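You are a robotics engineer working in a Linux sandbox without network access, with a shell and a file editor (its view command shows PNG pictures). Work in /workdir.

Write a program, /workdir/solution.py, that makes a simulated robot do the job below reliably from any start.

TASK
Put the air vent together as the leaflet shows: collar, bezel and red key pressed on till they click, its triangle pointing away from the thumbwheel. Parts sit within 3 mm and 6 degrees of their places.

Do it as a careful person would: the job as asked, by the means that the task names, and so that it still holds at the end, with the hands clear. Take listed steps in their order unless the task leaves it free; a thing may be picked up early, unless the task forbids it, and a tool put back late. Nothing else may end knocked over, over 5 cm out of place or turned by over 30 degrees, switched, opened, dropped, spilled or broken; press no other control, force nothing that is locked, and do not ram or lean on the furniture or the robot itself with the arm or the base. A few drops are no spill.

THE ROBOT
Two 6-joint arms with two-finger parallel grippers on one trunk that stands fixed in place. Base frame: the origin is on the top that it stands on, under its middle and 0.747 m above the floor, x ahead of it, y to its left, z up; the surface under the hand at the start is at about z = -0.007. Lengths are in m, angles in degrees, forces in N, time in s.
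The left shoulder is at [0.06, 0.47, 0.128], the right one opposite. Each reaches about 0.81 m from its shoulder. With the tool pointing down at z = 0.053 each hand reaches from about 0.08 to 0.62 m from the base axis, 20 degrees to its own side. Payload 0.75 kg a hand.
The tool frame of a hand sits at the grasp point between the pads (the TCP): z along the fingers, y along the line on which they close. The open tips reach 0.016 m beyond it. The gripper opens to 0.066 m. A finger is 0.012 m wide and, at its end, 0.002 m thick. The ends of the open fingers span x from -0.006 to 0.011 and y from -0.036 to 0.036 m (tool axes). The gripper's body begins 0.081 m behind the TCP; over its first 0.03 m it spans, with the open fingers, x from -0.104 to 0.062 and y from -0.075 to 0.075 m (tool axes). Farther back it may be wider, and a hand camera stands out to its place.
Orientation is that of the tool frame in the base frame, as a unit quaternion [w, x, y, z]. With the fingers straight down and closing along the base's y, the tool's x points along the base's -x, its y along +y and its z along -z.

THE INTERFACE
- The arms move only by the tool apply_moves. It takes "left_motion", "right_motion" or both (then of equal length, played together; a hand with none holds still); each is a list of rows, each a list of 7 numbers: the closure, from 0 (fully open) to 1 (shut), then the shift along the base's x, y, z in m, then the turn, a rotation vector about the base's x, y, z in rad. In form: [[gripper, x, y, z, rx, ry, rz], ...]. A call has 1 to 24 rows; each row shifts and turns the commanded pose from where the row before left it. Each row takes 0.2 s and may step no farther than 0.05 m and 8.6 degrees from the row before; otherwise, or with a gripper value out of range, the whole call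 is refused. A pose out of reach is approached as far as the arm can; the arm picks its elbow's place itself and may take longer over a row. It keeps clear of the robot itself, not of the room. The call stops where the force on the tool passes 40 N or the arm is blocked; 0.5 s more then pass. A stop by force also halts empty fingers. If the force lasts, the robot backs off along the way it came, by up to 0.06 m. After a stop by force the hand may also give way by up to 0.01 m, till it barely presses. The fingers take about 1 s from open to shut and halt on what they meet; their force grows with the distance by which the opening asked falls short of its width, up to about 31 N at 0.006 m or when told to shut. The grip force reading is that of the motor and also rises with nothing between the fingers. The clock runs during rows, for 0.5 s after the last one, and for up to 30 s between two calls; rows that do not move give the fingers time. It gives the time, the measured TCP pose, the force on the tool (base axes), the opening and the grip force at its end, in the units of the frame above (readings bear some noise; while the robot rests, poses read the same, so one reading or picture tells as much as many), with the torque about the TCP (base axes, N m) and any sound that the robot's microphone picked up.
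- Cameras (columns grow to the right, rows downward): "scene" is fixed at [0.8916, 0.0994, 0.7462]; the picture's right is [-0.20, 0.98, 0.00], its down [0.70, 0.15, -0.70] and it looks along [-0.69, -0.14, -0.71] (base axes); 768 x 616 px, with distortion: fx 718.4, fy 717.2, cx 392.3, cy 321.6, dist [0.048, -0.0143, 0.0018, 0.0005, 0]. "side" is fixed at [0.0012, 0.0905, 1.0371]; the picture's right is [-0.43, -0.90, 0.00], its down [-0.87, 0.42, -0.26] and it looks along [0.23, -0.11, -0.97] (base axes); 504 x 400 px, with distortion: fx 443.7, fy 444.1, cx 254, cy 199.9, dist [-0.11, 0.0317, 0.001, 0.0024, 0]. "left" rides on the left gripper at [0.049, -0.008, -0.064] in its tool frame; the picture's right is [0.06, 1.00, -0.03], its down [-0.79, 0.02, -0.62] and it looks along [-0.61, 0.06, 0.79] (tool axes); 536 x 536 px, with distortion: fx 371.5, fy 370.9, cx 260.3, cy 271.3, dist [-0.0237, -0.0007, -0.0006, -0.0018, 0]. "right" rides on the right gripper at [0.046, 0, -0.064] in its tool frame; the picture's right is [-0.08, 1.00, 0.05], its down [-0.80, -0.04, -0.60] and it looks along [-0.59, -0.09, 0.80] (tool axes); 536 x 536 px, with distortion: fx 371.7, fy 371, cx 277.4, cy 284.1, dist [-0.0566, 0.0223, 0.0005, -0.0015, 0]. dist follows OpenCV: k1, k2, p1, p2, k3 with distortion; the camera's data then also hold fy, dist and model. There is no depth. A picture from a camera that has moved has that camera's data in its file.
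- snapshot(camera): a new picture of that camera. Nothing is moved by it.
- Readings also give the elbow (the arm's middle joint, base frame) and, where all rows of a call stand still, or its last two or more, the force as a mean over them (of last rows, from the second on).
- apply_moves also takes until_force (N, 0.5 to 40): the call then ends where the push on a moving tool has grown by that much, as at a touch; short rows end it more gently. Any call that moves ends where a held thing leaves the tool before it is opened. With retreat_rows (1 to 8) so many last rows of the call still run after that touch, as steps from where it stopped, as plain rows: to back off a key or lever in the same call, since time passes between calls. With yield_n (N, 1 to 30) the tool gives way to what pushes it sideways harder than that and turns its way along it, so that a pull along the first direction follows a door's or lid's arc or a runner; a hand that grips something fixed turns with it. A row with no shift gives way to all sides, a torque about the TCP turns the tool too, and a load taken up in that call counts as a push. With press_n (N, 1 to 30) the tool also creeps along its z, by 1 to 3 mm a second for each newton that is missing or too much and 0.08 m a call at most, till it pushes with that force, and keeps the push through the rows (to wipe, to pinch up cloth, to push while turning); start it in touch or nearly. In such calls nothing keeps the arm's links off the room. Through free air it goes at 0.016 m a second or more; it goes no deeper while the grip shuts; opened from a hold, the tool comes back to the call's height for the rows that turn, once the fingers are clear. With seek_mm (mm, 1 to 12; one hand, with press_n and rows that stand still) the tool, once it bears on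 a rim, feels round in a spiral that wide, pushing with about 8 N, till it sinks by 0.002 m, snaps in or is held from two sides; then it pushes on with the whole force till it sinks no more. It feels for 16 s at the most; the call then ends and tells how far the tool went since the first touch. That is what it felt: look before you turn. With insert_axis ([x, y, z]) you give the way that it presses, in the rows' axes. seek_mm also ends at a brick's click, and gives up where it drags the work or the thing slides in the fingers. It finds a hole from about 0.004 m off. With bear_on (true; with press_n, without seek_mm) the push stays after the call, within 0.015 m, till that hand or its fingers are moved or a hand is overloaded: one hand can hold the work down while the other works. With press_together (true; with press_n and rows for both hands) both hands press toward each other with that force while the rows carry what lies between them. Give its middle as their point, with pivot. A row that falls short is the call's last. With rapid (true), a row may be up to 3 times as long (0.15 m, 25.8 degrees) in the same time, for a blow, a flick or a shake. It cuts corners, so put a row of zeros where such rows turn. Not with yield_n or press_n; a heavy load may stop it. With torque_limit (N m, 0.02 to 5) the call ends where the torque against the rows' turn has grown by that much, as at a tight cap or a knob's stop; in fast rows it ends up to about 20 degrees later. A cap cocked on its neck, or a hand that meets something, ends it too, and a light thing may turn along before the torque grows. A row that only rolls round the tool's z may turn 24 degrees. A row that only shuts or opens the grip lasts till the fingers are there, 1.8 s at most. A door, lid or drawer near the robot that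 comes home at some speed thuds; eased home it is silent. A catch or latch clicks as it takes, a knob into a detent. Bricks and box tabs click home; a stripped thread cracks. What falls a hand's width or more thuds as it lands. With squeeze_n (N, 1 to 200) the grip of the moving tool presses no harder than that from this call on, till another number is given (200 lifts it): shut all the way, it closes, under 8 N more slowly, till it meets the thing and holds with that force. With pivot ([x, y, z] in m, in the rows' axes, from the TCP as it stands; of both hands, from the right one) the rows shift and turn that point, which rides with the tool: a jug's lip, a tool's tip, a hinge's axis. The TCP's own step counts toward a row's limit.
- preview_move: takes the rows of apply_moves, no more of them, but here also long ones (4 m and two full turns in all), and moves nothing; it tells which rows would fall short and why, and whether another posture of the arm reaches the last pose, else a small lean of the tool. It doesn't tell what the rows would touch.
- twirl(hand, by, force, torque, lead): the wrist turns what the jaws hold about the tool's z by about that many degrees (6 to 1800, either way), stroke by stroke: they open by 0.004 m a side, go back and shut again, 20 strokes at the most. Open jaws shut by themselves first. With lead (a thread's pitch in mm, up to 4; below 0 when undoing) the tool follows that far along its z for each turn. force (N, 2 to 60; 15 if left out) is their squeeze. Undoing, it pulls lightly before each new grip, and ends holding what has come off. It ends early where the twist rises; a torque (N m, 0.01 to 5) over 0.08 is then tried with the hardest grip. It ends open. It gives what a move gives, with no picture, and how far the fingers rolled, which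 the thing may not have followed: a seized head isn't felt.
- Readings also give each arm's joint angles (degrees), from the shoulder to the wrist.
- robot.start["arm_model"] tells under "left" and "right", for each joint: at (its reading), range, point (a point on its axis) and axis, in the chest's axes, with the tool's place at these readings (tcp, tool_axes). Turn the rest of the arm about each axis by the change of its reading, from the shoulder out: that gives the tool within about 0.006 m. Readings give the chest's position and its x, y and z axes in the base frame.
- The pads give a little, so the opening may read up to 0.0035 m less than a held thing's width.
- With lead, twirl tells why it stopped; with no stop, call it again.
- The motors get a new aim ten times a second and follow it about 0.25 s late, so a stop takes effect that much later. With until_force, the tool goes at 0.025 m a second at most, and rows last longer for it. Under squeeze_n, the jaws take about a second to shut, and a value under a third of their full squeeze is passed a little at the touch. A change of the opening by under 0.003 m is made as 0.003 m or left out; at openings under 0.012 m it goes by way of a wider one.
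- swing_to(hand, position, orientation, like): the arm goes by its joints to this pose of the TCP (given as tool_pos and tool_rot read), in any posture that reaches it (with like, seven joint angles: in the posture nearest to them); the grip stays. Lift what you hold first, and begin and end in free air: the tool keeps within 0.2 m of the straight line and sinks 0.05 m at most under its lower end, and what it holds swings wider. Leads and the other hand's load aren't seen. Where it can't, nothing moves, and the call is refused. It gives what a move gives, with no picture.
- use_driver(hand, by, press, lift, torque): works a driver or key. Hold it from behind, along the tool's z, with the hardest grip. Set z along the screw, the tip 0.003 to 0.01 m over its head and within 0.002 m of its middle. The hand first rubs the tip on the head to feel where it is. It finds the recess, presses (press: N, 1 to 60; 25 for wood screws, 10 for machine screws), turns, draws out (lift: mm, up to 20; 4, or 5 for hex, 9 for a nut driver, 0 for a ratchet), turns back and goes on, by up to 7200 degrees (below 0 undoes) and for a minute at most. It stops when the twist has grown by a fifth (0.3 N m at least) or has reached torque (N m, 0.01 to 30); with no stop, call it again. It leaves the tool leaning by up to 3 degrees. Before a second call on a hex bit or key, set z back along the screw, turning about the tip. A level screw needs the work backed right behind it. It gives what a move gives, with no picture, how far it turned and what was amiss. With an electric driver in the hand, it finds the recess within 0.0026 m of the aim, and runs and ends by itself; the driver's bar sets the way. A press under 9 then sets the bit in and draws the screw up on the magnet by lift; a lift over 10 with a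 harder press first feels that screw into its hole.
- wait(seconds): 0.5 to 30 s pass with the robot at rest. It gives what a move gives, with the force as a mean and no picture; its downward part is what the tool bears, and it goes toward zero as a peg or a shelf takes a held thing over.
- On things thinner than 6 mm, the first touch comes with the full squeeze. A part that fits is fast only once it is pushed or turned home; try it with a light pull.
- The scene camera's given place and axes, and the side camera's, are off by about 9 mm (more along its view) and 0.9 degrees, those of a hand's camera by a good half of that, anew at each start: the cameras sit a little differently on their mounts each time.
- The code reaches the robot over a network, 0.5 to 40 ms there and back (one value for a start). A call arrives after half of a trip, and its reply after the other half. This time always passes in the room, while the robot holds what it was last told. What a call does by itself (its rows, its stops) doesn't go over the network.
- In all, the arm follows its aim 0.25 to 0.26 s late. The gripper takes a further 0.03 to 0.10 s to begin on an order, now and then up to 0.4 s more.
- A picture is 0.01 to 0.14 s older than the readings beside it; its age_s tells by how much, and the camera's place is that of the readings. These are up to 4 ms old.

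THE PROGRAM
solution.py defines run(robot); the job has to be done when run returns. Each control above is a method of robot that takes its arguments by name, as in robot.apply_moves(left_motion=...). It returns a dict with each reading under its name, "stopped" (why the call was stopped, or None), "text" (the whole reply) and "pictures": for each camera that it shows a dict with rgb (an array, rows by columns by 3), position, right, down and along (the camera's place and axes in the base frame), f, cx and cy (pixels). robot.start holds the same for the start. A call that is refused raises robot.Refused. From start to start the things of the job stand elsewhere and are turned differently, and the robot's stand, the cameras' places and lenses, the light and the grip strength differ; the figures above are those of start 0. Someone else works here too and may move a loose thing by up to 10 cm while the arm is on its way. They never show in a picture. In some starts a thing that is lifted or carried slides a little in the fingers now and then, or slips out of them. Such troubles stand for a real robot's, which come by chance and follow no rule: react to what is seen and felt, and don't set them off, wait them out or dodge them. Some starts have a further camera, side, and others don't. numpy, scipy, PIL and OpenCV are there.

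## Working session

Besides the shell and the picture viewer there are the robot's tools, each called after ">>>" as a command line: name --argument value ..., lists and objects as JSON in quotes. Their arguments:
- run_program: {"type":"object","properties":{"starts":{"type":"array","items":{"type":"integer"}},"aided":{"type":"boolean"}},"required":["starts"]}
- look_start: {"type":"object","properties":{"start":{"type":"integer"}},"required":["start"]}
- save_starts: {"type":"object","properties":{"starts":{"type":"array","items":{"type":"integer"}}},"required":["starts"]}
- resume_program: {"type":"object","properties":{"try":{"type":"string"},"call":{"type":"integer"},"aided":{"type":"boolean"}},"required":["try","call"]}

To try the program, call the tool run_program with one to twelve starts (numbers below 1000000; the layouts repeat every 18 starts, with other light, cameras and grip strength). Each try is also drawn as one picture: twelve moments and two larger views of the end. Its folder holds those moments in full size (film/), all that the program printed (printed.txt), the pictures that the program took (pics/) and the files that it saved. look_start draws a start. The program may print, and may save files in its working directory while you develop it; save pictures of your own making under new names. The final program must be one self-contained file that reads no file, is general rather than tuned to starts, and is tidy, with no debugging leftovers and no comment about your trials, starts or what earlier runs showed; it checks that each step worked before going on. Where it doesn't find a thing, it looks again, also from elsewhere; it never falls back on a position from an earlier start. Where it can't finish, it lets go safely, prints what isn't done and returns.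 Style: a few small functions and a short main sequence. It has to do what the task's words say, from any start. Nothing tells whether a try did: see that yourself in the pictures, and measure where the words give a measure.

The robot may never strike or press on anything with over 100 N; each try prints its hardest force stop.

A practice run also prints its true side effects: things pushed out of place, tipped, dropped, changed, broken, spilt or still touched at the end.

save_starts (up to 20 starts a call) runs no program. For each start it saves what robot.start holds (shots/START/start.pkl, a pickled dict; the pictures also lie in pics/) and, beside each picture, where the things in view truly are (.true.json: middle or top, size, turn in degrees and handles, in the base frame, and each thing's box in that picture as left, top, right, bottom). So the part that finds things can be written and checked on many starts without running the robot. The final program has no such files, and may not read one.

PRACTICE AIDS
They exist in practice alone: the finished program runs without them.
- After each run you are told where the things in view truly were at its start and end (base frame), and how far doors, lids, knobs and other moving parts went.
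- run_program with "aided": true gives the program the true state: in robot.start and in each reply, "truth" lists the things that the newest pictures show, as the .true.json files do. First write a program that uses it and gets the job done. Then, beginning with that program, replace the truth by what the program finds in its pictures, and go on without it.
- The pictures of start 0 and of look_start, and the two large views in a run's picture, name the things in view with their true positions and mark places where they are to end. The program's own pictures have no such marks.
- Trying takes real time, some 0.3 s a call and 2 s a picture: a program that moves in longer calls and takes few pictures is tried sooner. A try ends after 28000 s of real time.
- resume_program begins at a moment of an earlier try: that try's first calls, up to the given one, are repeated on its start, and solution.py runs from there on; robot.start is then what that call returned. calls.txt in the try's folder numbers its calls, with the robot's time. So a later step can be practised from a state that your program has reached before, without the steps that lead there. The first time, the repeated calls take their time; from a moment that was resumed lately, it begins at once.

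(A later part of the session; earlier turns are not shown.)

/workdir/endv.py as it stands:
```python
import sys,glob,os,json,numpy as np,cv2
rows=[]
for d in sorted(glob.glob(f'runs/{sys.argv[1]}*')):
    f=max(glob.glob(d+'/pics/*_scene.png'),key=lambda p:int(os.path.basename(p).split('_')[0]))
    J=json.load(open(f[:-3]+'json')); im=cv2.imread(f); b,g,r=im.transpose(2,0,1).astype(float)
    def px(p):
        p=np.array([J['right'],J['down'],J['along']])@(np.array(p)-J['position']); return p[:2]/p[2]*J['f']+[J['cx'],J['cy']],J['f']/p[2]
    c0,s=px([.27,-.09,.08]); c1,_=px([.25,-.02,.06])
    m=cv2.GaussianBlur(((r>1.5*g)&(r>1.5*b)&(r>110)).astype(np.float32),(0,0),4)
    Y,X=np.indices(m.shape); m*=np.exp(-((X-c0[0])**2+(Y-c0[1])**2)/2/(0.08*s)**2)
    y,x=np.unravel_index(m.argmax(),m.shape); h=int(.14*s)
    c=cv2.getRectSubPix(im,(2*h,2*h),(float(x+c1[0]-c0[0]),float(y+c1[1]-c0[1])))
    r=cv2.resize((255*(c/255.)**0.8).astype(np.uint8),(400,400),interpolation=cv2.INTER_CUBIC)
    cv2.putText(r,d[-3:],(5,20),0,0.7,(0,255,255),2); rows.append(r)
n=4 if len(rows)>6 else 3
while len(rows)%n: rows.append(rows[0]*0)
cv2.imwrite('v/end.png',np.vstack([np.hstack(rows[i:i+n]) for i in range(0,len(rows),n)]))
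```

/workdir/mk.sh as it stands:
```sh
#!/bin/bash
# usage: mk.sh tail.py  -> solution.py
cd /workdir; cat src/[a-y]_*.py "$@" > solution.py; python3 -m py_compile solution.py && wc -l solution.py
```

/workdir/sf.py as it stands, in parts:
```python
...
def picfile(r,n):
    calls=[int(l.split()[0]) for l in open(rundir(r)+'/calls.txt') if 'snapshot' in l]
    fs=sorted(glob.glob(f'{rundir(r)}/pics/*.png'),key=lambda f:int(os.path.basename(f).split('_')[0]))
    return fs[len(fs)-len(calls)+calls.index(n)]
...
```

View /workdir/v/end.png

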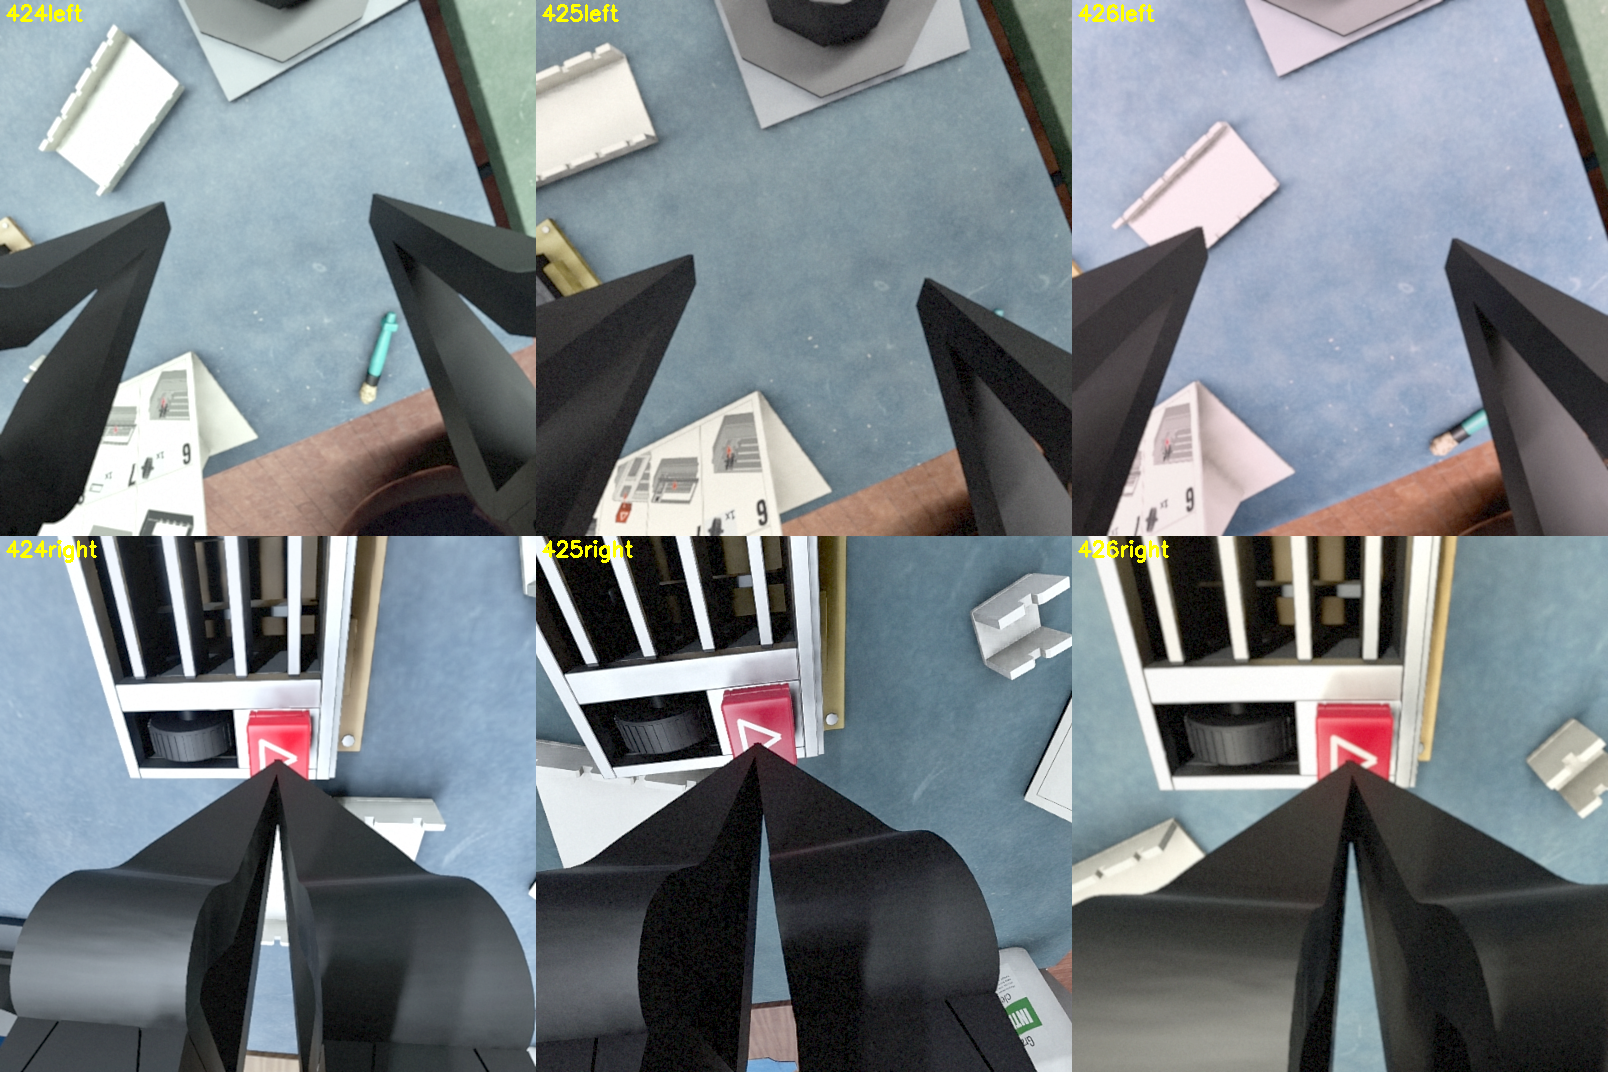

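>>> run_program --starts '[427,428,429,430,431,432]'

```text
start 427: the program ran to its end; ended at 968 s after 877 calls; force stops 0; side effects: none; picture: runs/047_start427/film.png
truly, at the start (base frame, m): short vane middle [0.151, 0.236, 0.015], turned 127.0 degrees; short vane middle [0.124, 0.216, 0.015], turned 127.0 degrees; short vane middle [0.097, 0.195, 0.015], turned 127.0 degrees; short vane middle [0.07, 0.175, 0.015], turned 127.0 degrees; short vane middle [0.043, 0.154, 0.015], turned 127.0 degrees; long slat middle [0.187, -0.254, 0.015], turned 96.0 degrees; tabbed slat middle [0.25, -0.248, 0.018], turned 96.0 degrees; long slat middle [0.155, -0.257, 0.015], turned 96.0 degrees; long slat middle [0.218, -0.251, 0.015], turned 96.0 degrees; thumbwheel middle [0.384, 0.111, 0.01], turned 175.0 degrees; vent collar middle [0.386, 0.261, 0.011], turned -12.0 degrees; vent bezel middle [0.49, -0.348, 0.002], turned 158.0 degrees; hazard key middle [0.326, 0.033, -0.001], turned 179.0 degrees; vent housing middle [0.228, -0.004, 0.019], turned -88.0 degrees; wheel stand middle [0.368, -0.09, 0.01], turned 96.0 degrees; leaflet middle [0.554, -0.029, 0.124], turned -84.0 degrees
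truly, at the end (base frame, m): short vane middle [0.225, 0.069, 0.032], turned -177.0 degrees; short vane middle [0.226, 0.041, 0.032], turned -177.0 degrees; short vane middle [0.228, 0.014, 0.032], turned -177.0 degrees; short vane middle [0.229, -0.013, 0.032], turned -177.0 degrees; short vane middle [0.23, -0.041, 0.031], turned -177.0 degrees; long slat middle [0.255, 0.015, 0.064], turned 92.0 degrees; tabbed slat middle [0.217, 0.013, 0.068], turned 93.0 degrees; long slat middle [0.237, 0.014, 0.064], turned 93.0 degrees; long slat middle [0.199, 0.012, 0.064], turned 93.0 degrees; thumbwheel middle [0.217, -0.083, 0.068], turned -88.0 degrees; vent collar middle [0.228, -0.004, 0.052], turned -87.0 degrees; vent bezel middle [0.228, -0.004, 0.076], turned -87.0 degrees; hazard key middle [0.255, -0.08, 0.088], turned -88.0 degrees; slat stand middle [0.203, -0.252, 0.007], turned -85.0 degrees; vane stand middle [0.098, 0.195, 0.007], turned -53.0 degrees; detailing brush middle [0.515, 0.477, 0.001], turned -23.0 degrees
the thumbwheel is not where it was; looking again

start 428: the program ran to its end; ended at 870 s after 806 calls; force stops 0; side effects: none; picture: runs/047_start428/film.png
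truly, at the start (base frame, m): short vane middle [0.191, 0.267, 0.02], turned -155.0 degrees; short vane middle [0.204, 0.24, 0.02], turned -155.0 degrees; short vane middle [0.216, 0.213, 0.02], turned -155.0 degrees; short vane middle [0.229, 0.185, 0.02], turned -155.0 degrees; short vane middle [0.242, 0.158, 0.02], turned -155.0 degrees; long slat middle [0.141, -0.263, 0.02], turned 70.0 degrees; tabbed slat middle [0.167, -0.272, 0.023], turned -110.0 degrees; long slat middle [0.114, -0.253, 0.02], turned 70.0 degrees; long slat middle [0.194, -0.282, 0.02], turned -110.0 degrees; thumbwheel middle [0.108, -0.031, 0.016], turned 174.0 degrees; vent collar middle [0.397, 0.205, 0.017], turned -87.0 degrees; vent bezel middle [0.389, -0.29, 0.009], turned -9.0 degrees; hazard key middle [0.393, 0.078, 0.006], turned -1.0 degrees; vent housing middle [0.258, 0.002, 0.024], turned -87.0 degrees; wheel stand middle [0.422, -0.076, 0.013], turned -132.0 degrees; vane stand middle [0.216, 0.213, 0.013], turned 25.0 degrees
truly, at the end (base frame, m): short vane middle [0.254, 0.067, 0.035], turned -177.0 degrees; short vane middle [0.255, 0.042, 0.035], turned -177.0 degrees; short vane middle [0.257, 0.018, 0.035], turned -177.0 degrees; short vane middle [0.258, -0.006, 0.035], turned -177.0 degrees; short vane middle [0.259, -0.031, 0.035], turned -177.0 degrees; long slat middle [0.231, 0.016, 0.065], turned -87.0 degrees; tabbed slat middle [0.248, 0.017, 0.067], turned 93.0 degrees; long slat middle [0.265, 0.018, 0.065], turned -87.0 degrees; long slat middle [0.282, 0.019, 0.065], turned 93.0 degrees; thumbwheel middle [0.248, -0.068, 0.067], turned 93.0 degrees; vent collar middle [0.257, 0.002, 0.054], turned -87.0 degrees; vent bezel middle [0.257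, 0.002, 0.075], turned -87.0 degrees; hazard key middle [0.281, -0.066, 0.085], turned -87.0 degrees; slat stand middle [0.154, -0.267, 0.013], turned -110.0 degrees; vane stand middle [0.215, 0.215, 0.013], turned 24.0 degrees; detailing brush middle [0.53, 0.488, 0.01], turned -33.0 degrees

start 429: the program ran to its end; ended at 1056 s after 925 calls; force stops 0; side effects: none; picture: runs/047_start429/film.png
truly, at the start (base frame, m): short vane middle [0.047, 0.269, 0.017], turned -168.0 degrees; short vane middle [0.054, 0.237, 0.017], turned -168.0 degrees; short vane middle [0.061, 0.204, 0.017], turned -168.0 degrees; short vane middle [0.068, 0.172, 0.017], turned -168.0 degrees; short vane middle [0.075, 0.139, 0.017], turned -168.0 degrees; long slat middle [0.201, -0.32, 0.017], turned 102.0 degrees; tabbed slat middle [0.231, -0.314, 0.02], turned 102.0 degrees; long slat middle [0.17, -0.327, 0.017], turned 102.0 degrees; long slat middle [0.262, -0.307, 0.017], turned 102.0 degrees; thumbwheel middle [0.378, 0.022, 0.012], turned 114.0 degrees; vent collar middle [0.325, 0.272, 0.013], turned -19.0 degrees; vent bezel middle [0.41, -0.255, 0.004], turned -79.0 degrees; hazard key middle [0.142, -0.212, 0.001], turned -78.0 degrees; wheel stand middle [0.345, -0.056, 0.009], turned -75.0 degrees; leaflet middle [0.539, -0.022, 0.127], turned -79.0 degrees; vent housing middle [0.211, -0.066, 0.021], turned -79.0 degrees
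truly, at the end (base frame, m): short vane middle [0.219, -0.102, 0.033], turned 11.0 degrees; short vane middle [0.213, -0.075, 0.033], turned 11.0 degrees; short vane middle [0.208, -0.049, 0.033], turned 12.0 degrees; short vane middle [0.203, -0.022, 0.033], turned 11.0 degrees; short vane middle [0.198, 0.004, 0.033], turned 11.0 degrees; long slat middle [0.217, -0.047, 0.066], turned 101.0 degrees; tabbed slat middle [0.199, -0.051, 0.069], turned 101.0 degrees; long slat middle [0.235, -0.044, 0.066], turned -79.0 degrees; long slat middle [0.18, -0.055, 0.066], turned 101.0 degrees; thumbwheel middle [0.212, -0.144, 0.069], turned 101.0 degrees; vent collar middle [0.211, -0.066, 0.054], turned -79.0 degrees; vent bezel middle [0.211, -0.066, 0.077], turned -79.0 degrees; hazard key middle [0.248, -0.136, 0.089], turned -79.0 degrees; slat stand middle [0.216, -0.317, 0.009], turned -78.0 degrees; vent housing middle [0.211, -0.066, 0.021], turned -79.0 degrees; detailing brush middle [0.512, 0.437, 0.005], turned -96.0 degrees
the key is not where it was; looking again

start 430: the program ran to its end; ended at 946 s after 872 calls; force stops 0; side effects: none; picture: runs/047_start430/film.png
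truly, at the start (base frame, m): short vane middle [0.212, 0.245, 0.012], turned 178.0 degrees; short vane middle [0.211, 0.213, 0.012], turned 178.0 degrees; short vane middle [0.21, 0.182, 0.012], turned 178.0 degrees; short vane middle [0.209, 0.15, 0.012], turned 178.0 degrees; short vane middle [0.208, 0.118, 0.012], turned 178.0 degrees; long slat middle [0.123, -0.234, 0.012], turned -72.0 degrees; tabbed slat middle [0.152, -0.224, 0.015], turned -72.0 degrees; long slat middle [0.18, -0.215, 0.012], turned -72.0 degrees; long slat middle [0.208, -0.206, 0.012], turned -72.0 degrees; thumbwheel middle [0.489, -0.01, 0.008], turned -25.0 degrees; vent collar middle [0.382, 0.165, 0.009], turned -38.0 degrees; vent bezel middle [0.431, -0.26, 0.0], turned 103.0 degrees; hazard key middle [0.297, -0.212, -0.003], turned -82.0 degrees; vent housing middle [0.311, -0.038, 0.017], turned -85.0 degrees; wheel stand middle [0.443, -0.115, 0.005], turned -72.0 degrees; vane stand middle [0.21, 0.182, 0.005], turned -2.0 degrees
truly, at the end (base frame, m): short vane middle [0.305, 0.03, 0.028], turned -174.0 degrees; short vane middle [0.307, 0.005, 0.028], turned -175.0 degrees; short vane middle [0.31, -0.021, 0.028], turned -174.0 degrees; short vane middle [0.312, -0.047, 0.028], turned -175.0 degrees; short vane middle [0.314, -0.072, 0.028], turned 5.0 degrees; long slat middle [0.318, -0.021, 0.059], turned 95.0 degrees; tabbed slat middle [0.3, -0.022, 0.062], turned -85.0 degrees; long slat middle [0.283, -0.024, 0.059], turned -85.0 degrees; long slat middle [0.336, -0.019, 0.059], turned -85.0 degrees; thumbwheel middle [0.304, -0.112, 0.062], turned -85.0 degrees; vent collar middle [0.31, -0.038, 0.048], turned -85.0 degrees; vent bezel middle [0.31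, -0.038, 0.07], turned -85.0 degrees; hazard key middle [0.339, -0.108, 0.081], turned -85.0 degrees; slat stand middle [0.164, -0.22, 0.005], turned -72.0 degrees; vane stand middle [0.21, 0.182, 0.005], turned -2.0 degrees; vent housing middle [0.31, -0.038, 0.017], turned -85.0 degrees
the fingers did not close on the tabbed slat; looking again

start 431: the program ran to its end; ended at 1023 s after 915 calls; force stops 0; side effects: none; picture: runs/047_start431/film.png
truly, at the start (base frame, m): short vane middle [0.248, 0.211, 0.015], turned 165.0 degrees; short vane middle [0.24, 0.181, 0.015], turned 165.0 degrees; short vane middle [0.233, 0.151, 0.015], turned 165.0 degrees; short vane middle [0.225, 0.12, 0.015], turned 165.0 degrees; short vane middle [0.217, 0.09, 0.015], turned 166.0 degrees; long slat middle [0.283, -0.354, 0.015], turned -100.0 degrees; tabbed slat middle [0.225, -0.344, 0.018], turned -100.0 degrees; long slat middle [0.196, -0.338, 0.015], turned 80.0 degrees; long slat middle [0.254, -0.349, 0.015], turned 80.0 degrees; thumbwheel middle [0.109, -0.342, 0.011], turned -151.0 degrees; vent collar middle [0.41, 0.241, 0.012], turned -49.0 degrees; vent bezel middle [0.379, -0.284, 0.003], turned -95.0 degrees; hazard key middle [0.118, -0.139, 0.0], turned -36.0 degrees; slat stand middle [0.24, -0.346, 0.008], turned -100.0 degrees; vent housing middle [0.276, -0.09, 0.019], turned -90.0 degrees; wheel stand middle [0.4, -0.113, 0.011], turned 84.0 degrees
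truly, at the end (base frame, m): short vane middle [0.276, -0.124, 0.031], turned 179.0 degrees; short vane middle [0.276, -0.098, 0.031], turned 179.0 degrees; short vane middle [0.276, -0.073, 0.031], turned 179.0 degrees; short vane middle [0.276, -0.047, 0.031], turned 0.0 degrees; short vane middle [0.276, -0.022, 0.031], turned -1.0 degrees; long slat middle [0.284, -0.073, 0.061], turned 89.0 degrees; tabbed slat middle [0.267, -0.073, 0.064], turned -91.0 degrees; long slat middle [0.302, -0.074, 0.061], turned 89.0 degrees; long slat middle [0.249, -0.073, 0.061], turned 89.0 degrees; thumbwheel middle [0.261, -0.162, 0.064], turned 89.0 degrees; vent collar middle [0.275, -0.089, 0.05], turned -91.0 degrees; vent bezel middle [0.275, -0.089, 0.072], turned -91.0 degrees; hazard key middle [0.296, -0.161, 0.083], turned -90.0 degrees; slat stand middle [0.24, -0.345, 0.008], turned -99.0 degrees; vent housing middle [0.275, -0.089, 0.019], turned -91.0 degrees; vane stand middle [0.232, 0.149, 0.008], turned -15.0 degrees

start 432: the program ran to its end; ended at 946 s after 877 calls; force stops 0; side effects: none; picture: runs/047_start432/film.png
truly, at the start (base frame, m): short vane middle [0.292, 0.276, 0.014], turned 177.0 degrees; short vane middle [0.29, 0.244, 0.014], turned 177.0 degrees; short vane middle [0.288, 0.212, 0.014], turned 177.0 degrees; short vane middle [0.286, 0.18, 0.014], turned 177.0 degrees; short vane middle [0.284, 0.147, 0.014], turned 177.0 degrees; long slat middle [0.204, -0.237, 0.014], turned 77.0 degrees; tabbed slat middle [0.234, -0.244, 0.017], turned -103.0 degrees; long slat middle [0.175, -0.23, 0.014], turned 77.0 degrees; long slat middle [0.263, -0.251, 0.014], turned -103.0 degrees; thumbwheel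 middle [0.161, -0.095, 0.01], turned -39.0 degrees; vent collar middle [0.435, 0.183, 0.011], turned -102.0 degrees; vent bezel middle [0.432, -0.256, 0.002], turned -95.0 degrees; hazard key middle [0.49, -0.087, -0.001], turned 54.0 degrees; vent housing middle [0.297, -0.002, 0.019], turned -90.0 degrees; vane stand middle [0.288, 0.212, 0.007], turned -3.0 degrees; wheel stand middle [0.437, -0.008, 0.009], turned -134.0 degrees
truly, at the end (base frame, m): short vane middle [0.297, -0.037, 0.03], turned 0.0 degrees; short vane middle [0.297, -0.011, 0.03], turned 0.0 degrees; short vane middle [0.297, 0.016, 0.03], turned 0.0 degrees; short vane middle [0.297, 0.042, 0.03], turned 0.0 degrees; short vane middle [0.297, 0.068, 0.03], turned 0.0 degrees; long slat middle [0.324, 0.015, 0.062], turned -90.0 degrees; tabbed slat middle [0.288, 0.015, 0.065], turned -90.0 degrees; long slat middle [0.306, 0.015, 0.062], turned -90.0 degrees; long slat middle [0.27, 0.015, 0.062], turned -90.0 degrees; thumbwheel middle [0.282, -0.076, 0.065], turned -90.0 degrees; vent collar middle [0.297, -0.001, 0.05], turned -90.0 degrees; vent bezel middle [0.297, -0.001, 0.073], turned -90.0 degrees; hazard key middle [0.318, -0.075, 0.085], turned -90.0 degrees; slat stand middle [0.218, -0.24, 0.007], turned -103.0 degrees; vane stand middle [0.288, 0.213, 0.007], turned -3.0 degrees; vent housing middle [0.297, -0.001, 0.019], turned -90.0 degrees
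```

```bash
cd /workdir && python3 endv.py 047
```

```text
(no output)
```

View /workdir/v/end.png

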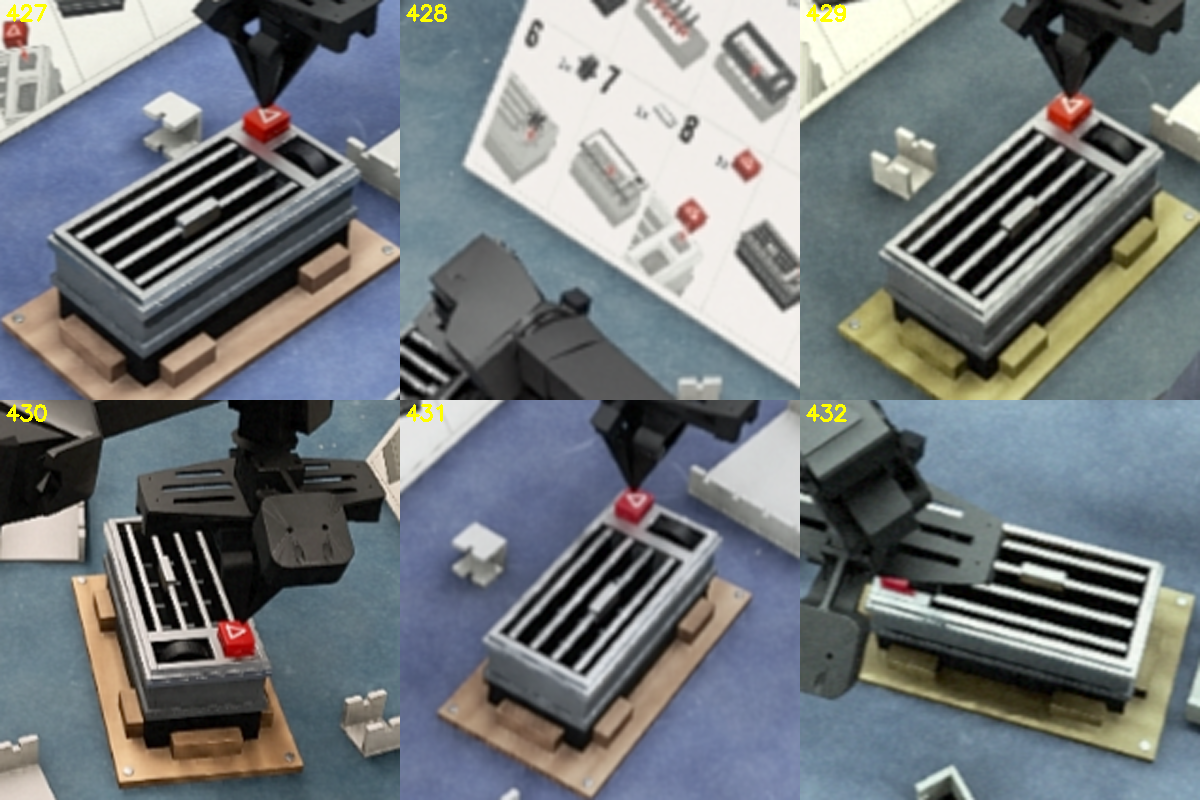

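```bash
cd /workdir && for r in 424 425 426; do ls runs/046_start$r/pics/*.png | wc -l; ls runs/046_start$r/film | tr '\n' ' '; echo; done; python3 - <<'E'
import glob,os,cv2,numpy as np
rows=[]
for r in (424,425,426):
    fs=sorted(glob.glob(f'runs/046_start{r}/pics/*_right.png'),key=lambda p:int(os.path.basename(p).split('_')[0]))
    row=[]
    for f in fs[22:34:2]:
        im=(255*(cv2.resize(cv2.imread(f),(268,268))/255.)**0.55).astype(np.uint8); cv2.putText(im,os.path.basename(f)[:3],(5,20),0,0.6,(0,255,255),2); row.append(im)
    rows.append(np.hstack(row))
cv2.imwrite('v/end.png',np.vstack(rows))
E
./mk.sh ex/dbg.py ex/full.py
```

```text
224
00_0s.png 01_101s.png 02_251s.png 03_392s.png 04_560s.png 05_650s.png 06_743s.png 07_849s.png 08_941s.png 09_1042s.png 10_1169s.png 11_1214s.png 
230
00_0s.png 01_99s.png 02_254s.png 03_409s.png 04_597s.png 05_672s.png 06_775s.png 07_831s.png 08_933s.png 09_990s.png 10_1106s.png 11_1153s.png 
223
00_0s.png 01_160s.png 02_260s.png 03_412s.png 04_552s.png 05_602s.png 06_715s.png 07_828s.png 08_877s.png 09_986s.png 10_1086s.png 11_1143s.png 
1504 solution.py
```

View /workdir/v/end.png

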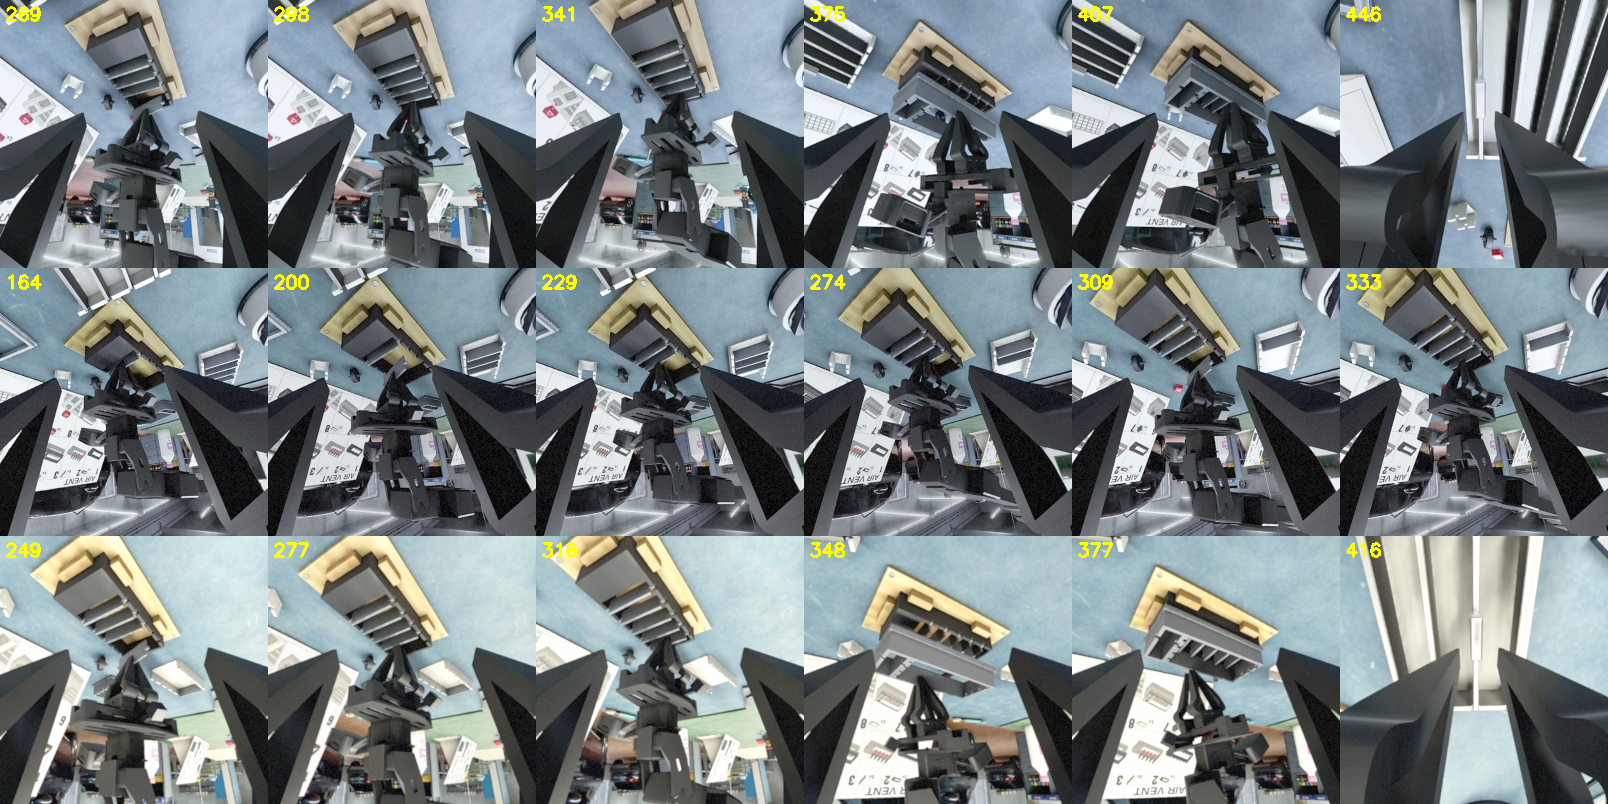

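>>> run_program --starts '[422,424,426]' --aided true

```text
start 422: the program ran to its end; ended at 1402 s after 1160 calls; force stops 0; side effects: none; picture: runs/048_start422/film.png
truly, at the start (base frame, m): short vane middle [0.218, 0.329, 0.014], turned -159.0 degrees; short vane middle [0.23, 0.298, 0.014], turned -159.0 degrees; short vane middle [0.242, 0.267, 0.014], turned 22.0 degrees; short vane middle [0.254, 0.237, 0.014], turned -159.0 degrees; short vane middle [0.266, 0.206, 0.014], turned -159.0 degrees; long slat middle [0.193, -0.274, 0.014], turned 90.0 degrees; tabbed slat middle [0.162, -0.274, 0.017], turned 90.0 degrees; long slat middle [0.255, -0.274, 0.014], turned 90.0 degrees; long slat middle [0.224, -0.274, 0.014], turned 90.0 degrees; thumbwheel middle [0.137, -0.149, 0.009], turned 84.0 degrees; vent collar middle [0.375, 0.276, 0.01], turned -85.0 degrees; vent bezel middle [0.422, -0.418, 0.001], turned 160.0 degrees; hazard key middle [0.39, 0.037, -0.002], turned -12.0 degrees; vent housing middle [0.25, -0.019, 0.019], turned -83.0 degrees; wheel stand middle [0.42, -0.053, 0.006], turned -103.0 degrees; leaflet middle [0.584, -0.005, 0.124], turned -82.0 degrees
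truly, at the end (base frame, m): short vane middle [0.255, -0.055, 0.03], turned -172.0 degrees; short vane middle [0.252, -0.029, 0.03], turned 8.0 degrees; short vane middle [0.248, -0.002, 0.03], turned -173.0 degrees; short vane middle [0.245, 0.024, 0.03], turned 7.0 degrees; short vane middle [0.241, 0.051, 0.03], turned 8.0 degrees; long slat middle [0.257, -0.002, 0.063], turned -83.0 degrees; tabbed slat middle [0.238, -0.004, 0.066], turned 98.0 degrees; long slat middle [0.241, -0.287, 0.016], turned 74.0 degrees; long slat middle [0.22, -0.006, 0.063], turned 97.0 degrees; thumbwheel middle [0.137, -0.149, 0.009], turned 84.0 degrees; vent collar middle [0.25, -0.019, 0.051], turned -83.0 degrees; vent bezel middle [0.422, -0.418, 0.001], turned 160.0 degrees; hazard key middle [0.39, 0.037, -0.002], turned -12.0 degrees; slat stand middle [0.201, -0.328, 0.006], turned -99.0 degrees; vane stand middle [0.243, 0.267, 0.006], turned 22.0 degrees; vent housing middle [0.25, -0.019, 0.019], turned -83.0 degrees
vane 58 L:2.1 p1.2 i0.9
vane 112 L:0.0 p1.3 i0.8
vane 168 L:0.0 p4.0 i0.7
vane 217 L:0.0 p1.2 i0.7
vane 270 L:0.0 p0.7 i0.7
collar 318 L:0.8 p1.0 i0.3 F6 snap
tabbed slat 401 R:0.4 p1.8 i0.7
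slat 464 R:0.3 p3.4 i1.3
slat 525 R:0.7 p1.9 i1.3
the slat is not where it was; looking again
the fingers did not close on the slat; looking again
the fingers did not close on the slat; looking again
the fingers did not close on the slat; looking again
the fingers did not close on the slat; looking again
the fingers did not close on the slat; looking again
the fingers did not close on the slat; looking again
slat 581 R:0.3 p26.1 R:0.8 !667 R:1.1 !742 R:1.3 !782 R:1.4 !858 R:1.5 !935 R:1.7 !1009 R:1.7 !1085
Stopped: the slat would not go in. Not done: slat, thumbwheel, bezel, key.
1160 1285 s 348 MB

start 424: the program ran to its end; ended at 1125 s after 1319 calls; force stops 0; side effects: none; picture: runs/048_start424/film.png
truly, at the start (base frame, m): short vane middle [0.105, 0.297, 0.011], turned -159.0 degrees; short vane middle [0.115, 0.27, 0.011], turned -159.0 degrees; short vane middle [0.126, 0.242, 0.011], turned -159.0 degrees; short vane middle [0.136, 0.214, 0.011], turned -159.0 degrees; short vane middle [0.147, 0.187, 0.011], turned -159.0 degrees; long slat middle [0.273, -0.257, 0.011], turned 92.0 degrees; tabbed slat middle [0.328, -0.255, 0.013], turned 92.0 degrees; long slat middle [0.245, -0.258, 0.011], turned 92.0 degrees; long slat middle [0.3, -0.256, 0.011], turned 92.0 degrees; thumbwheel middle [0.309, 0.013, 0.007], turned -13.0 degrees; vent collar middle [0.392, 0.314, 0.007], turned -122.0 degrees; vent bezel middle [0.484, -0.363, 0.0], turned 166.0 degrees; hazard key middle [0.284, 0.111, -0.003], turned -64.0 degrees; wheel stand middle [0.351, -0.053, 0.004], turned -62.0 degrees; leaflet middle [0.522, -0.051, 0.123], turned -88.0 degrees; vent housing middle [0.22, -0.046, 0.015], turned -87.0 degrees
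truly, at the end (base frame, m): short vane middle [0.221, -0.054, 0.025], turned 3.0 degrees; short vane middle [0.22, -0.03, 0.025], turned 3.0 degrees; short vane middle [0.219, -0.007, 0.025], turned 3.0 degrees; short vane middle [0.217, 0.017, 0.025], turned 3.0 degrees; long slat middle [0.195, -0.032, 0.054], turned 93.0 degrees; tabbed slat middle [0.211, -0.031, 0.057], turned 93.0 degrees; long slat middle [0.244, -0.03, 0.054], turned 93.0 degrees; long slat middle [0.228, -0.031, 0.054], turned 93.0 degrees; thumbwheel middle [0.21, -0.115, 0.057], turned -86.0 degrees; vent collar middle [0.22, -0.046, 0.044], turned -87.0 degrees; vent bezel middle [0.22, -0.046, 0.064], turned -87.0 degrees; hazard key middle [0.243, -0.112, 0.075], turned -87.0 degrees; slat stand middle [0.284, -0.256, 0.004], turned -87.0 degrees; vane stand middle [0.125, 0.244, 0.004], turned 21.0 degrees; vent housing middle [0.22, -0.046, 0.015], turned -87.0 degrees; detailing brush middle [0.547, 0.388, 0.002], turned -34.0 degrees
vane 58 L:3.2 p2.3 i0.4
vane 108 L:1.6 p1.8 i0.7
vane 162 L:0.0 p1.2 i0.7
vane 215 L:0.0 p1.4 i0.5
vane 267 L:0.0 p3.1 i0.5
collar 315 L:0.8 p3.6 i0.4 F13 snap
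tabbed slat 406 R:0.0 p1.6 i0.6
slat 456 R:0.5 p2.0 i0.5
slat 515 R:0.0 p1.5 i0.5
slat 569 R:0.5 p0.8 i0.4
thumbwheel 622 R:0.1 p1.3 i1.9
bezel 675 R:0.9 p2.6 i0.6 F13 snap
key 756 L:3.2 p0.9 L:3.1 p0.4 R:0.7 p0.6 i0.5 F11 snap
1319 1137 s 256 MB

start 426: the program ran to its end; ended at 1147 s after 1463 calls; force stops 0; side effects: none; picture: runs/048_start426/film.png
truly, at the start (base frame, m): short vane middle [0.224, 0.294, 0.011], turned -164.0 degrees; short vane middle [0.232, 0.265, 0.011], turned -164.0 degrees; short vane middle [0.24, 0.237, 0.011], turned -164.0 degrees; short vane middle [0.248, 0.208, 0.011], turned -164.0 degrees; short vane middle [0.256, 0.18, 0.011], turned -164.0 degrees; long slat middle [0.247, -0.247, 0.011], turned 123.0 degrees; tabbed slat middle [0.2, -0.277, 0.014], turned 123.0 degrees; long slat middle [0.177, -0.293, 0.011], turned 123.0 degrees; long slat middle [0.224, -0.262, 0.011], turned 123.0 degrees; thumbwheel middle [0.372, 0.082, 0.007], turned 132.0 degrees; vent collar middle [0.396, 0.252, 0.008], turned 113.0 degrees; vent bezel middle [0.415, -0.375, 0.0], turned 170.0 degrees; hazard key middle [0.119, 0.286, -0.003], turned -16.0 degrees; vent housing middle [0.275, -0.028, 0.015], turned -83.0 degrees; wheel stand middle [0.422, -0.12, 0.004], turned -31.0 degrees; leaflet middle [0.57, -0.058, 0.123], turned -76.0 degrees
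truly, at the end (base frame, m): long slat middle [0.281, -0.012, 0.054], turned 97.0 degrees; tabbed slat middle [0.265, -0.014, 0.057], turned 97.0 degrees; long slat middle [0.298, -0.009, 0.054], turned -83.0 degrees; long slat middle [0.249, -0.016, 0.054], turned 97.0 degrees; thumbwheel middle [0.271, -0.097, 0.057], turned -83.0 degrees; vent collar middle [0.275, -0.028, 0.044], turned -83.0 degrees; vent bezel middle [0.275, -0.028, 0.065], turned -83.0 degrees; hazard key middle [0.304, -0.093, 0.075], turned -83.0 degrees; slat stand middle [0.211, -0.27, 0.004], turned -57.0 degrees; vane stand middle [0.239, 0.239, 0.004], turned 16.0 degrees; wheel stand middle [0.422, -0.12, 0.004], turned -31.0 degrees; vent housing middle [0.275, -0.028, 0.015], turned -83.0 degrees
vane 58 L:2.4 p1.4 i0.5
vane 107 L:0.7 p1.4 i0.7
vane 157 L:0.0 p1.2 i0.7
vane 207 L:0.0 p1.1 i0.8
vane 256 L:0.0 p1.0 i0.7
collar 302 L:2.5 p1.7 i0.3 F9 snap
tabbed slat 390 R:0.0 p3.3 i0.6
slat 451 R:0.5 p1.5 i0.5
slat 504 R:0.4 p1.6 i0.6
slat 558 R:0.8 p0.8 i0.4
the thumbwheel is not where it was; looking again
thumbwheel 620 L:2.0 p0.5 R:4.2 !807 R:0.0 p1.3 i0.6
bezel 885 R:0.9 p1.7 i0.6 F15 snap
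key 966 L:4.5 p0.5 R:1.8 p4.4 p1.5 i0.7 F10 snap
1463 1195 s 263 MB
```

```bash
cd /workdir && ./mk.sh && cmp solution.py old/solution_046.py; python3 hl.py 048_start422 581 668 "long slat" | cut -c1-190
```

```text
1424 solution.py
581 true ([-16.0, 7.0, 63.0], 0, 0) ([254.0, -30.0, 14.0], -7, 0) ([-16.0, -30.0, 63.0], 0, 0)
582 l -391.3  45.5 263.3 | rows 14 | F 2 1 -7 w66.0  
584 r 224.9 -22.8 115.2 | rows 12 | F -2 2 4 w66.0  
585 fit slat stand 247.7 -76.0  -7.4  -0.4  -0.0 171.3 0.88 moved  -0.7  -0.6  -0.1   0.2   0.1   0.0 #135 
586 r 225.6 -25.0  51.9 | rows 9 | F -0 2 6 w15.3  
587 fit slat stand 247.9 -75.7  -7.4  -0.1  -0.2 171.4 0.87 moved   0.3   0.3   0.0   0.2   0.1   0.1 #136 
588 r 225.8 -25.1  45.7 |   0.3   0.1  -1.0  -0.3  -0.2  -0.2 | F -1 2 6 w15.3  
589 r 224.9 -25.0  40.1 |  -0.6   0.5  -1.3  -0.2   0.0   0.0 | F -2 2 4 w15.3  
590 r 224.5 -25.0  37.7 |  -1.0   0.9   1.4   0.2   0.3  -0.1 | F -4 4 2 w15.3  
591 r 224.6 -24.9  32.6 |  -0.2   0.3  -0.3  -0.1  -0.1   0.0 | F -2 3 5 w15.3  
592 r 225.7 -26.0  27.6 |   0.7  -0.6  -0.3  -0.1  -0.0  -0.1 | F -2 1 5 w15.3  
593 r 226.1 -26.2  22.9 |   0.9  -0.6  -0.2   0.0   0.0  -0.2 | F -1 1 5 w15.3  
594 r 225.3 -26.4  17.5 |  -0.2  -0.5  -0.8  -0.3  -0.1  -0.3 | F 2 -2 3 w15.3  
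595 r 225.7 -26.0  17.3 |   0.3  -0.2  -0.1  -0.1  -0.2  -0.1 | F -1 -0 -2 w15.3  
596 r 224.9 -24.8  17.4 | rows 2 | F -3 3 1 w2.4  
597 r 225.2 -24.8  22.6 |   0.3   0.0   0.4   0.2   0.1  -0.0 | F -0 -1 -8 w2.4  
598 r 224.7 -24.8  26.9 |  -0.2   0.1  -0.1   0.2   0.1   0.1 | F -0 0 -8 w2.4  
599 r 224.8 -24.9  31.8 |  -0.2  -0.1   0.0   0.2   0.1   0.1 | F -0 0 -8 w2.4  
600 r 224.8 -24.8  36.3 |  -0.1  -0.0  -0.3   0.1   0.1   0.2 | F 1 -1 -8 w2.4  
601 r  54.7  29.9 164.3 | rows 24 | F 14 -9 -6 w2.4  
602 r  17.1  37.5 119.5 | rows 8 | F -4 5 5 w2.7  
603 l -129.0 -75.9 228.0 | rows 14 | F -1 2 4 w66.0  
604 true ([-16.0, 6.0, 63.0], 0, 0) ([5.0, 40.0, 82.0], -8, 51) ([-16.0, -31.0, 63.0], 0, 0)
606 fit slat -11.4  39.3 120.2  -2.4  -5.7  -1.6 0.23 moved   0.0   1.0   3.4  -3.2   1.5  -0.3 #139 
607 r  18.3  39.8 121.5 | rows 1 | F 17 -9 -5 w2.4  
608 r  17.8  41.7 129.3 |  -0.4   2.0   2.8   0.0   0.3  -0.3 | F 17 -10 -6 w2.4  
609 r  20.1  41.1 130.3 |   1.8   1.3   1.0  -0.1  -0.4  -0.5 | F 4 -1 -1 w2.4  
610 r  20.4  41.0 136.1 |   2.1   1.2  -0.4  -0.1  -0.4  -0.6 | F -0 1 -4 w2.4  
611 r  19.2  40.4 141.5 |   0.9   0.6   0.1  -0.3  -0.1  -0.4 | F 16 -10 -6 w2.4  
612 r  16.9  38.5 118.3 | rows 4 | F -5 6 6 w2.7  
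613 true ([-16.0, 6.0, 63.0], 0, 0) ([5.0, 40.0, 81.0], -7, 50) ([-17.0, -31.0, 63.0], 0, 0)
615 fit slat -13.0  39.8 108.4   2.3 -18.0  -1.8 0.23 moved  -1.4   0.5  -7.2   1.3 -10.8  -0.2 #142 
616 r  17.1  41.7 119.9 | rows 1 | F 18 -10 -4 w2.4  
617 r  16.2  43.9 125.8 |  -0.9   2.2   1.0   0.3   0.2  -0.1 | F 14 -9 -6 w2.4  
618 r  16.8  43.8 131.8 |  -0.3   2.0   1.9   0.2   0.2  -0.0 | F 7 -5 -7 w2.4  
619 r  17.2  42.8 135.6 |   0.1   1.1   0.7  -0.1   0.0  -0.2 | F 10 -6 -3 w2.4  
620 r  17.7  38.9 113.6 | rows 5 | F -10 8 5 w2.7  
621 true ([-16.0, 6.0, 63.0], 0, 0) ([5.0, 41.0, 76.0], -7, 51) ([-17.0, -31.0, 63.0], 0, 0)
623 fit slat -13.4  40.0 106.0   1.5 -16.0  -1.8 0.24 moved  -2.6   0.4  -4.6   1.1  -8.2  -0.4 #145 
624 r  19.7  41.2 114.0 | rows 1 | F 15 -8 -5 w2.4  
625 r  20.7  42.4 116.6 |   0.9   1.2  -2.3   0.2  -0.2  -0.1 | F 11 -6 -6 w2.4  
626 r  19.1  42.7 126.4 |  -0.6   1.5   2.4  -0.2   0.4  -0.5 | F 15 -10 -5 w2.4  
627 r  19.3  42.7 131.3 |  -0.5   1.6   2.3   0.0   0.2  -0.2 | F 18 -12 -5 w2.4  
628 r  19.2  38.9 108.5 | rows 5 | F -14 12 6 w2.7  
629 true ([-16.0, 6.0, 63.0], 0, 0) ([7.0, 41.0, 71.0], -7, 50) ([-17.0, -31.0, 63.0], 0, 0)
631 fit slat  -9.7  41.5 103.3  -6.1 -12.0  -2.7 0.20 moved  -0.4   1.8  -2.0  -6.4  -3.7  -1.7 #148 
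632 r  20.7  41.6 109.2 | rows 1 | F 17 -10 -3 w2.4  
633 r  21.7  42.8 115.8 |   0.9   1.2   1.6   0.0  -0.2  -0.3 | F 7 -5 -2 w2.4  
634 r  22.1  42.6 116.5 |   1.3   1.0  -2.8  -0.1  -0.2  -0.3 | F 11 -6 -6 w2.4  
635 r  21.8  42.5 123.5 |   1.1   1.0  -0.7   0.0  -0.3  -0.4 | F 9 -6 -5 w2.4  
636 r 164.8  10.6 161.6 | rows 24 | F -10 9 3 w2.4  
637 r 222.6 -26.3  65.8 | rows 18 | F -2 2 7 w2.4  
638 true ([-16.0, 6.0, 63.0], 0, 0) ([251.0, -30.0, 37.0], -7, 24) ([-17.0, -31.0, 63.0], 0, 0)
638 fit slat stand 253.1 -73.8  -6.9  -0.3  -0.3 165.4 0.29 moved   5.1   1.9   0.5   0.0  -0.1  -6.0 #149 
641 fit slat 251.7 -30.6  52.2  34.7  -1.2 167.2 0.30 moved   0.9  -0.4 -10.6   1.1  15.4  -0.7 #152 
642 r 221.7 -27.4  60.8 |  -0.1  -1.3  -1.8  -0.6  -0.2  -0.4 | F 7 -7 -2 w2.4  
643 r 220.3 -25.7  59.6 |  -0.7   0.1  -0.9   0.0   0.1   0.2 | F 7 -5 -1 w2.4  
644 r 220.0 -24.6  56.4 |  -0.3   0.9  -0.2   0.1  -0.1   0.1 | F 8 -6 -1 w2.4  
645 r 219.6 -24.6  51.7 |  -0.5   0.3   1.1   0.2  -0.1   0.1 | F -2 1 4 w2.4  
646 r 217.5 -23.7  49.2 |  -2.7   1.5   4.3   0.4   0.4  -0.1 | F -2 0 13 w2.7  
647 r 218.4 -21.5  48.6 |  -1.6   3.0   3.2   0.7   0.1   0.3 | F -9 4 10 w2.4  
648 r 218.0 -21.4  48.1 |  -4.5   3.9   6.3   1.1   0.7   0.8 | F -8 2 19 w2.4  
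649 r 216.8 -20.3  47.2 |  -2.4   2.2   4.3   0.4  -0.1   0.3 | F 3 -8 10 w2.4  
650 r 218.8 -21.2  41.6 |  -1.7   2.4   4.0   0.6  -0.0   0.9 | F -5 1 13 w3.1  
651 r 217.9 -21.3  36.7 |  -1.9   1.0   0.6   0.1   0.1   0.4 | F 5 -6 10 w2.7  
652 r 218.3 -22.1  31.2 |  -2.3   1.4   0.7   0.3   0.2   0.7 | F 1 -2 9 w2.7  
653 r 217.7 -21.9  30.2 |  -3.9   2.7   5.2   0.5   0.6   0.4 | F 3 -2 17 w2.7  
654 r 217.7 -21.5  30.1 |  -1.6   2.2   5.2   0.4   0.7   0.2 | F 10 -7 24 w2.4  
655 r 217.3 -21.3  30.3 | rows 1 | F 9 -6 0 w2.4  
656 true ([-16.0, 6.0, 63.0], 0, 0) ([252.0, -27.0, 50.0], -7, 44) ([-17.0, -31.0, 63.0], 0, 0)
658 fit slat 249.9 -25.3  33.9 -12.9   1.9 170.6 0.39 moved   0.4  -0.2   5.2  -2.7  -9.7  -0.9 #155 misfit 26.1
659 r 217.1 -21.2  30.2 | rows 2 | F 4 -4 0 w10.5  
660 r 216.2 -20.7  34.0 |  -0.9   0.5  -1.2  -0.1  -0.4  -0.3 | F -1 1 -7 w10.5  
661 r 216.3 -21.2  39.2 |  -0.8   0.1  -1.0   0.0   0.0  -0.4 | F -5 4 -5 w10.5  
662 r 216.9 -21.6  44.6 |  -0.2  -0.3  -0.5  -0.2  -0.2  -0.1 | F 0 0 -8 w10.5  
663 l -393.0  45.9 263.4 | rows 14 | F 1 1 -6 w66.0  
664 true ([-16.0, 6.0, 63.0], 0, 0) ([243.0, -25.0, 27.0], -17, 35) ([-17.0, -31.0, 63.0], 0, 0)
665 r 222.0 -24.8 137.6 | rows 24 | F -9 8 2 w66.0  
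666 r 226.0 -23.8 117.5 | rows 9 | F -2 1 5 w66.0  
667 fit slat stand 266.1 -74.3  -7.4  -0.1  -0.1 157.7 0.24 moved  18.1   1.5  -0.0  -0.0   0.0 -13.7 #156 
668 l -393.2  45.2 264.1 | rows 1 | F 1 1 2 w66.0  
```

```bash
cd /workdir && python3 - <<'E'
import sys
sys.argv=['x']
from sf import *
r='048_start422'
ims=[]
for n in (587,604,605,606,639,656,667,740):
    try: f=picfile(r,n)
    except ValueError: print('no',n); continue
    im=cv2.resize(cv2.imread(f),(450,450)); cv2.putText(im,str(n),(5,20),0,0.7,(0,255,255),2); ims.append(im)
while len(ims)%4: ims.append(ims[0]*0)
cv2.imwrite('v/f.png',np.vstack([np.hstack(ims[i:i+4]) for i in range(0,len(ims),4)]))
E
```

```text
no 740
```

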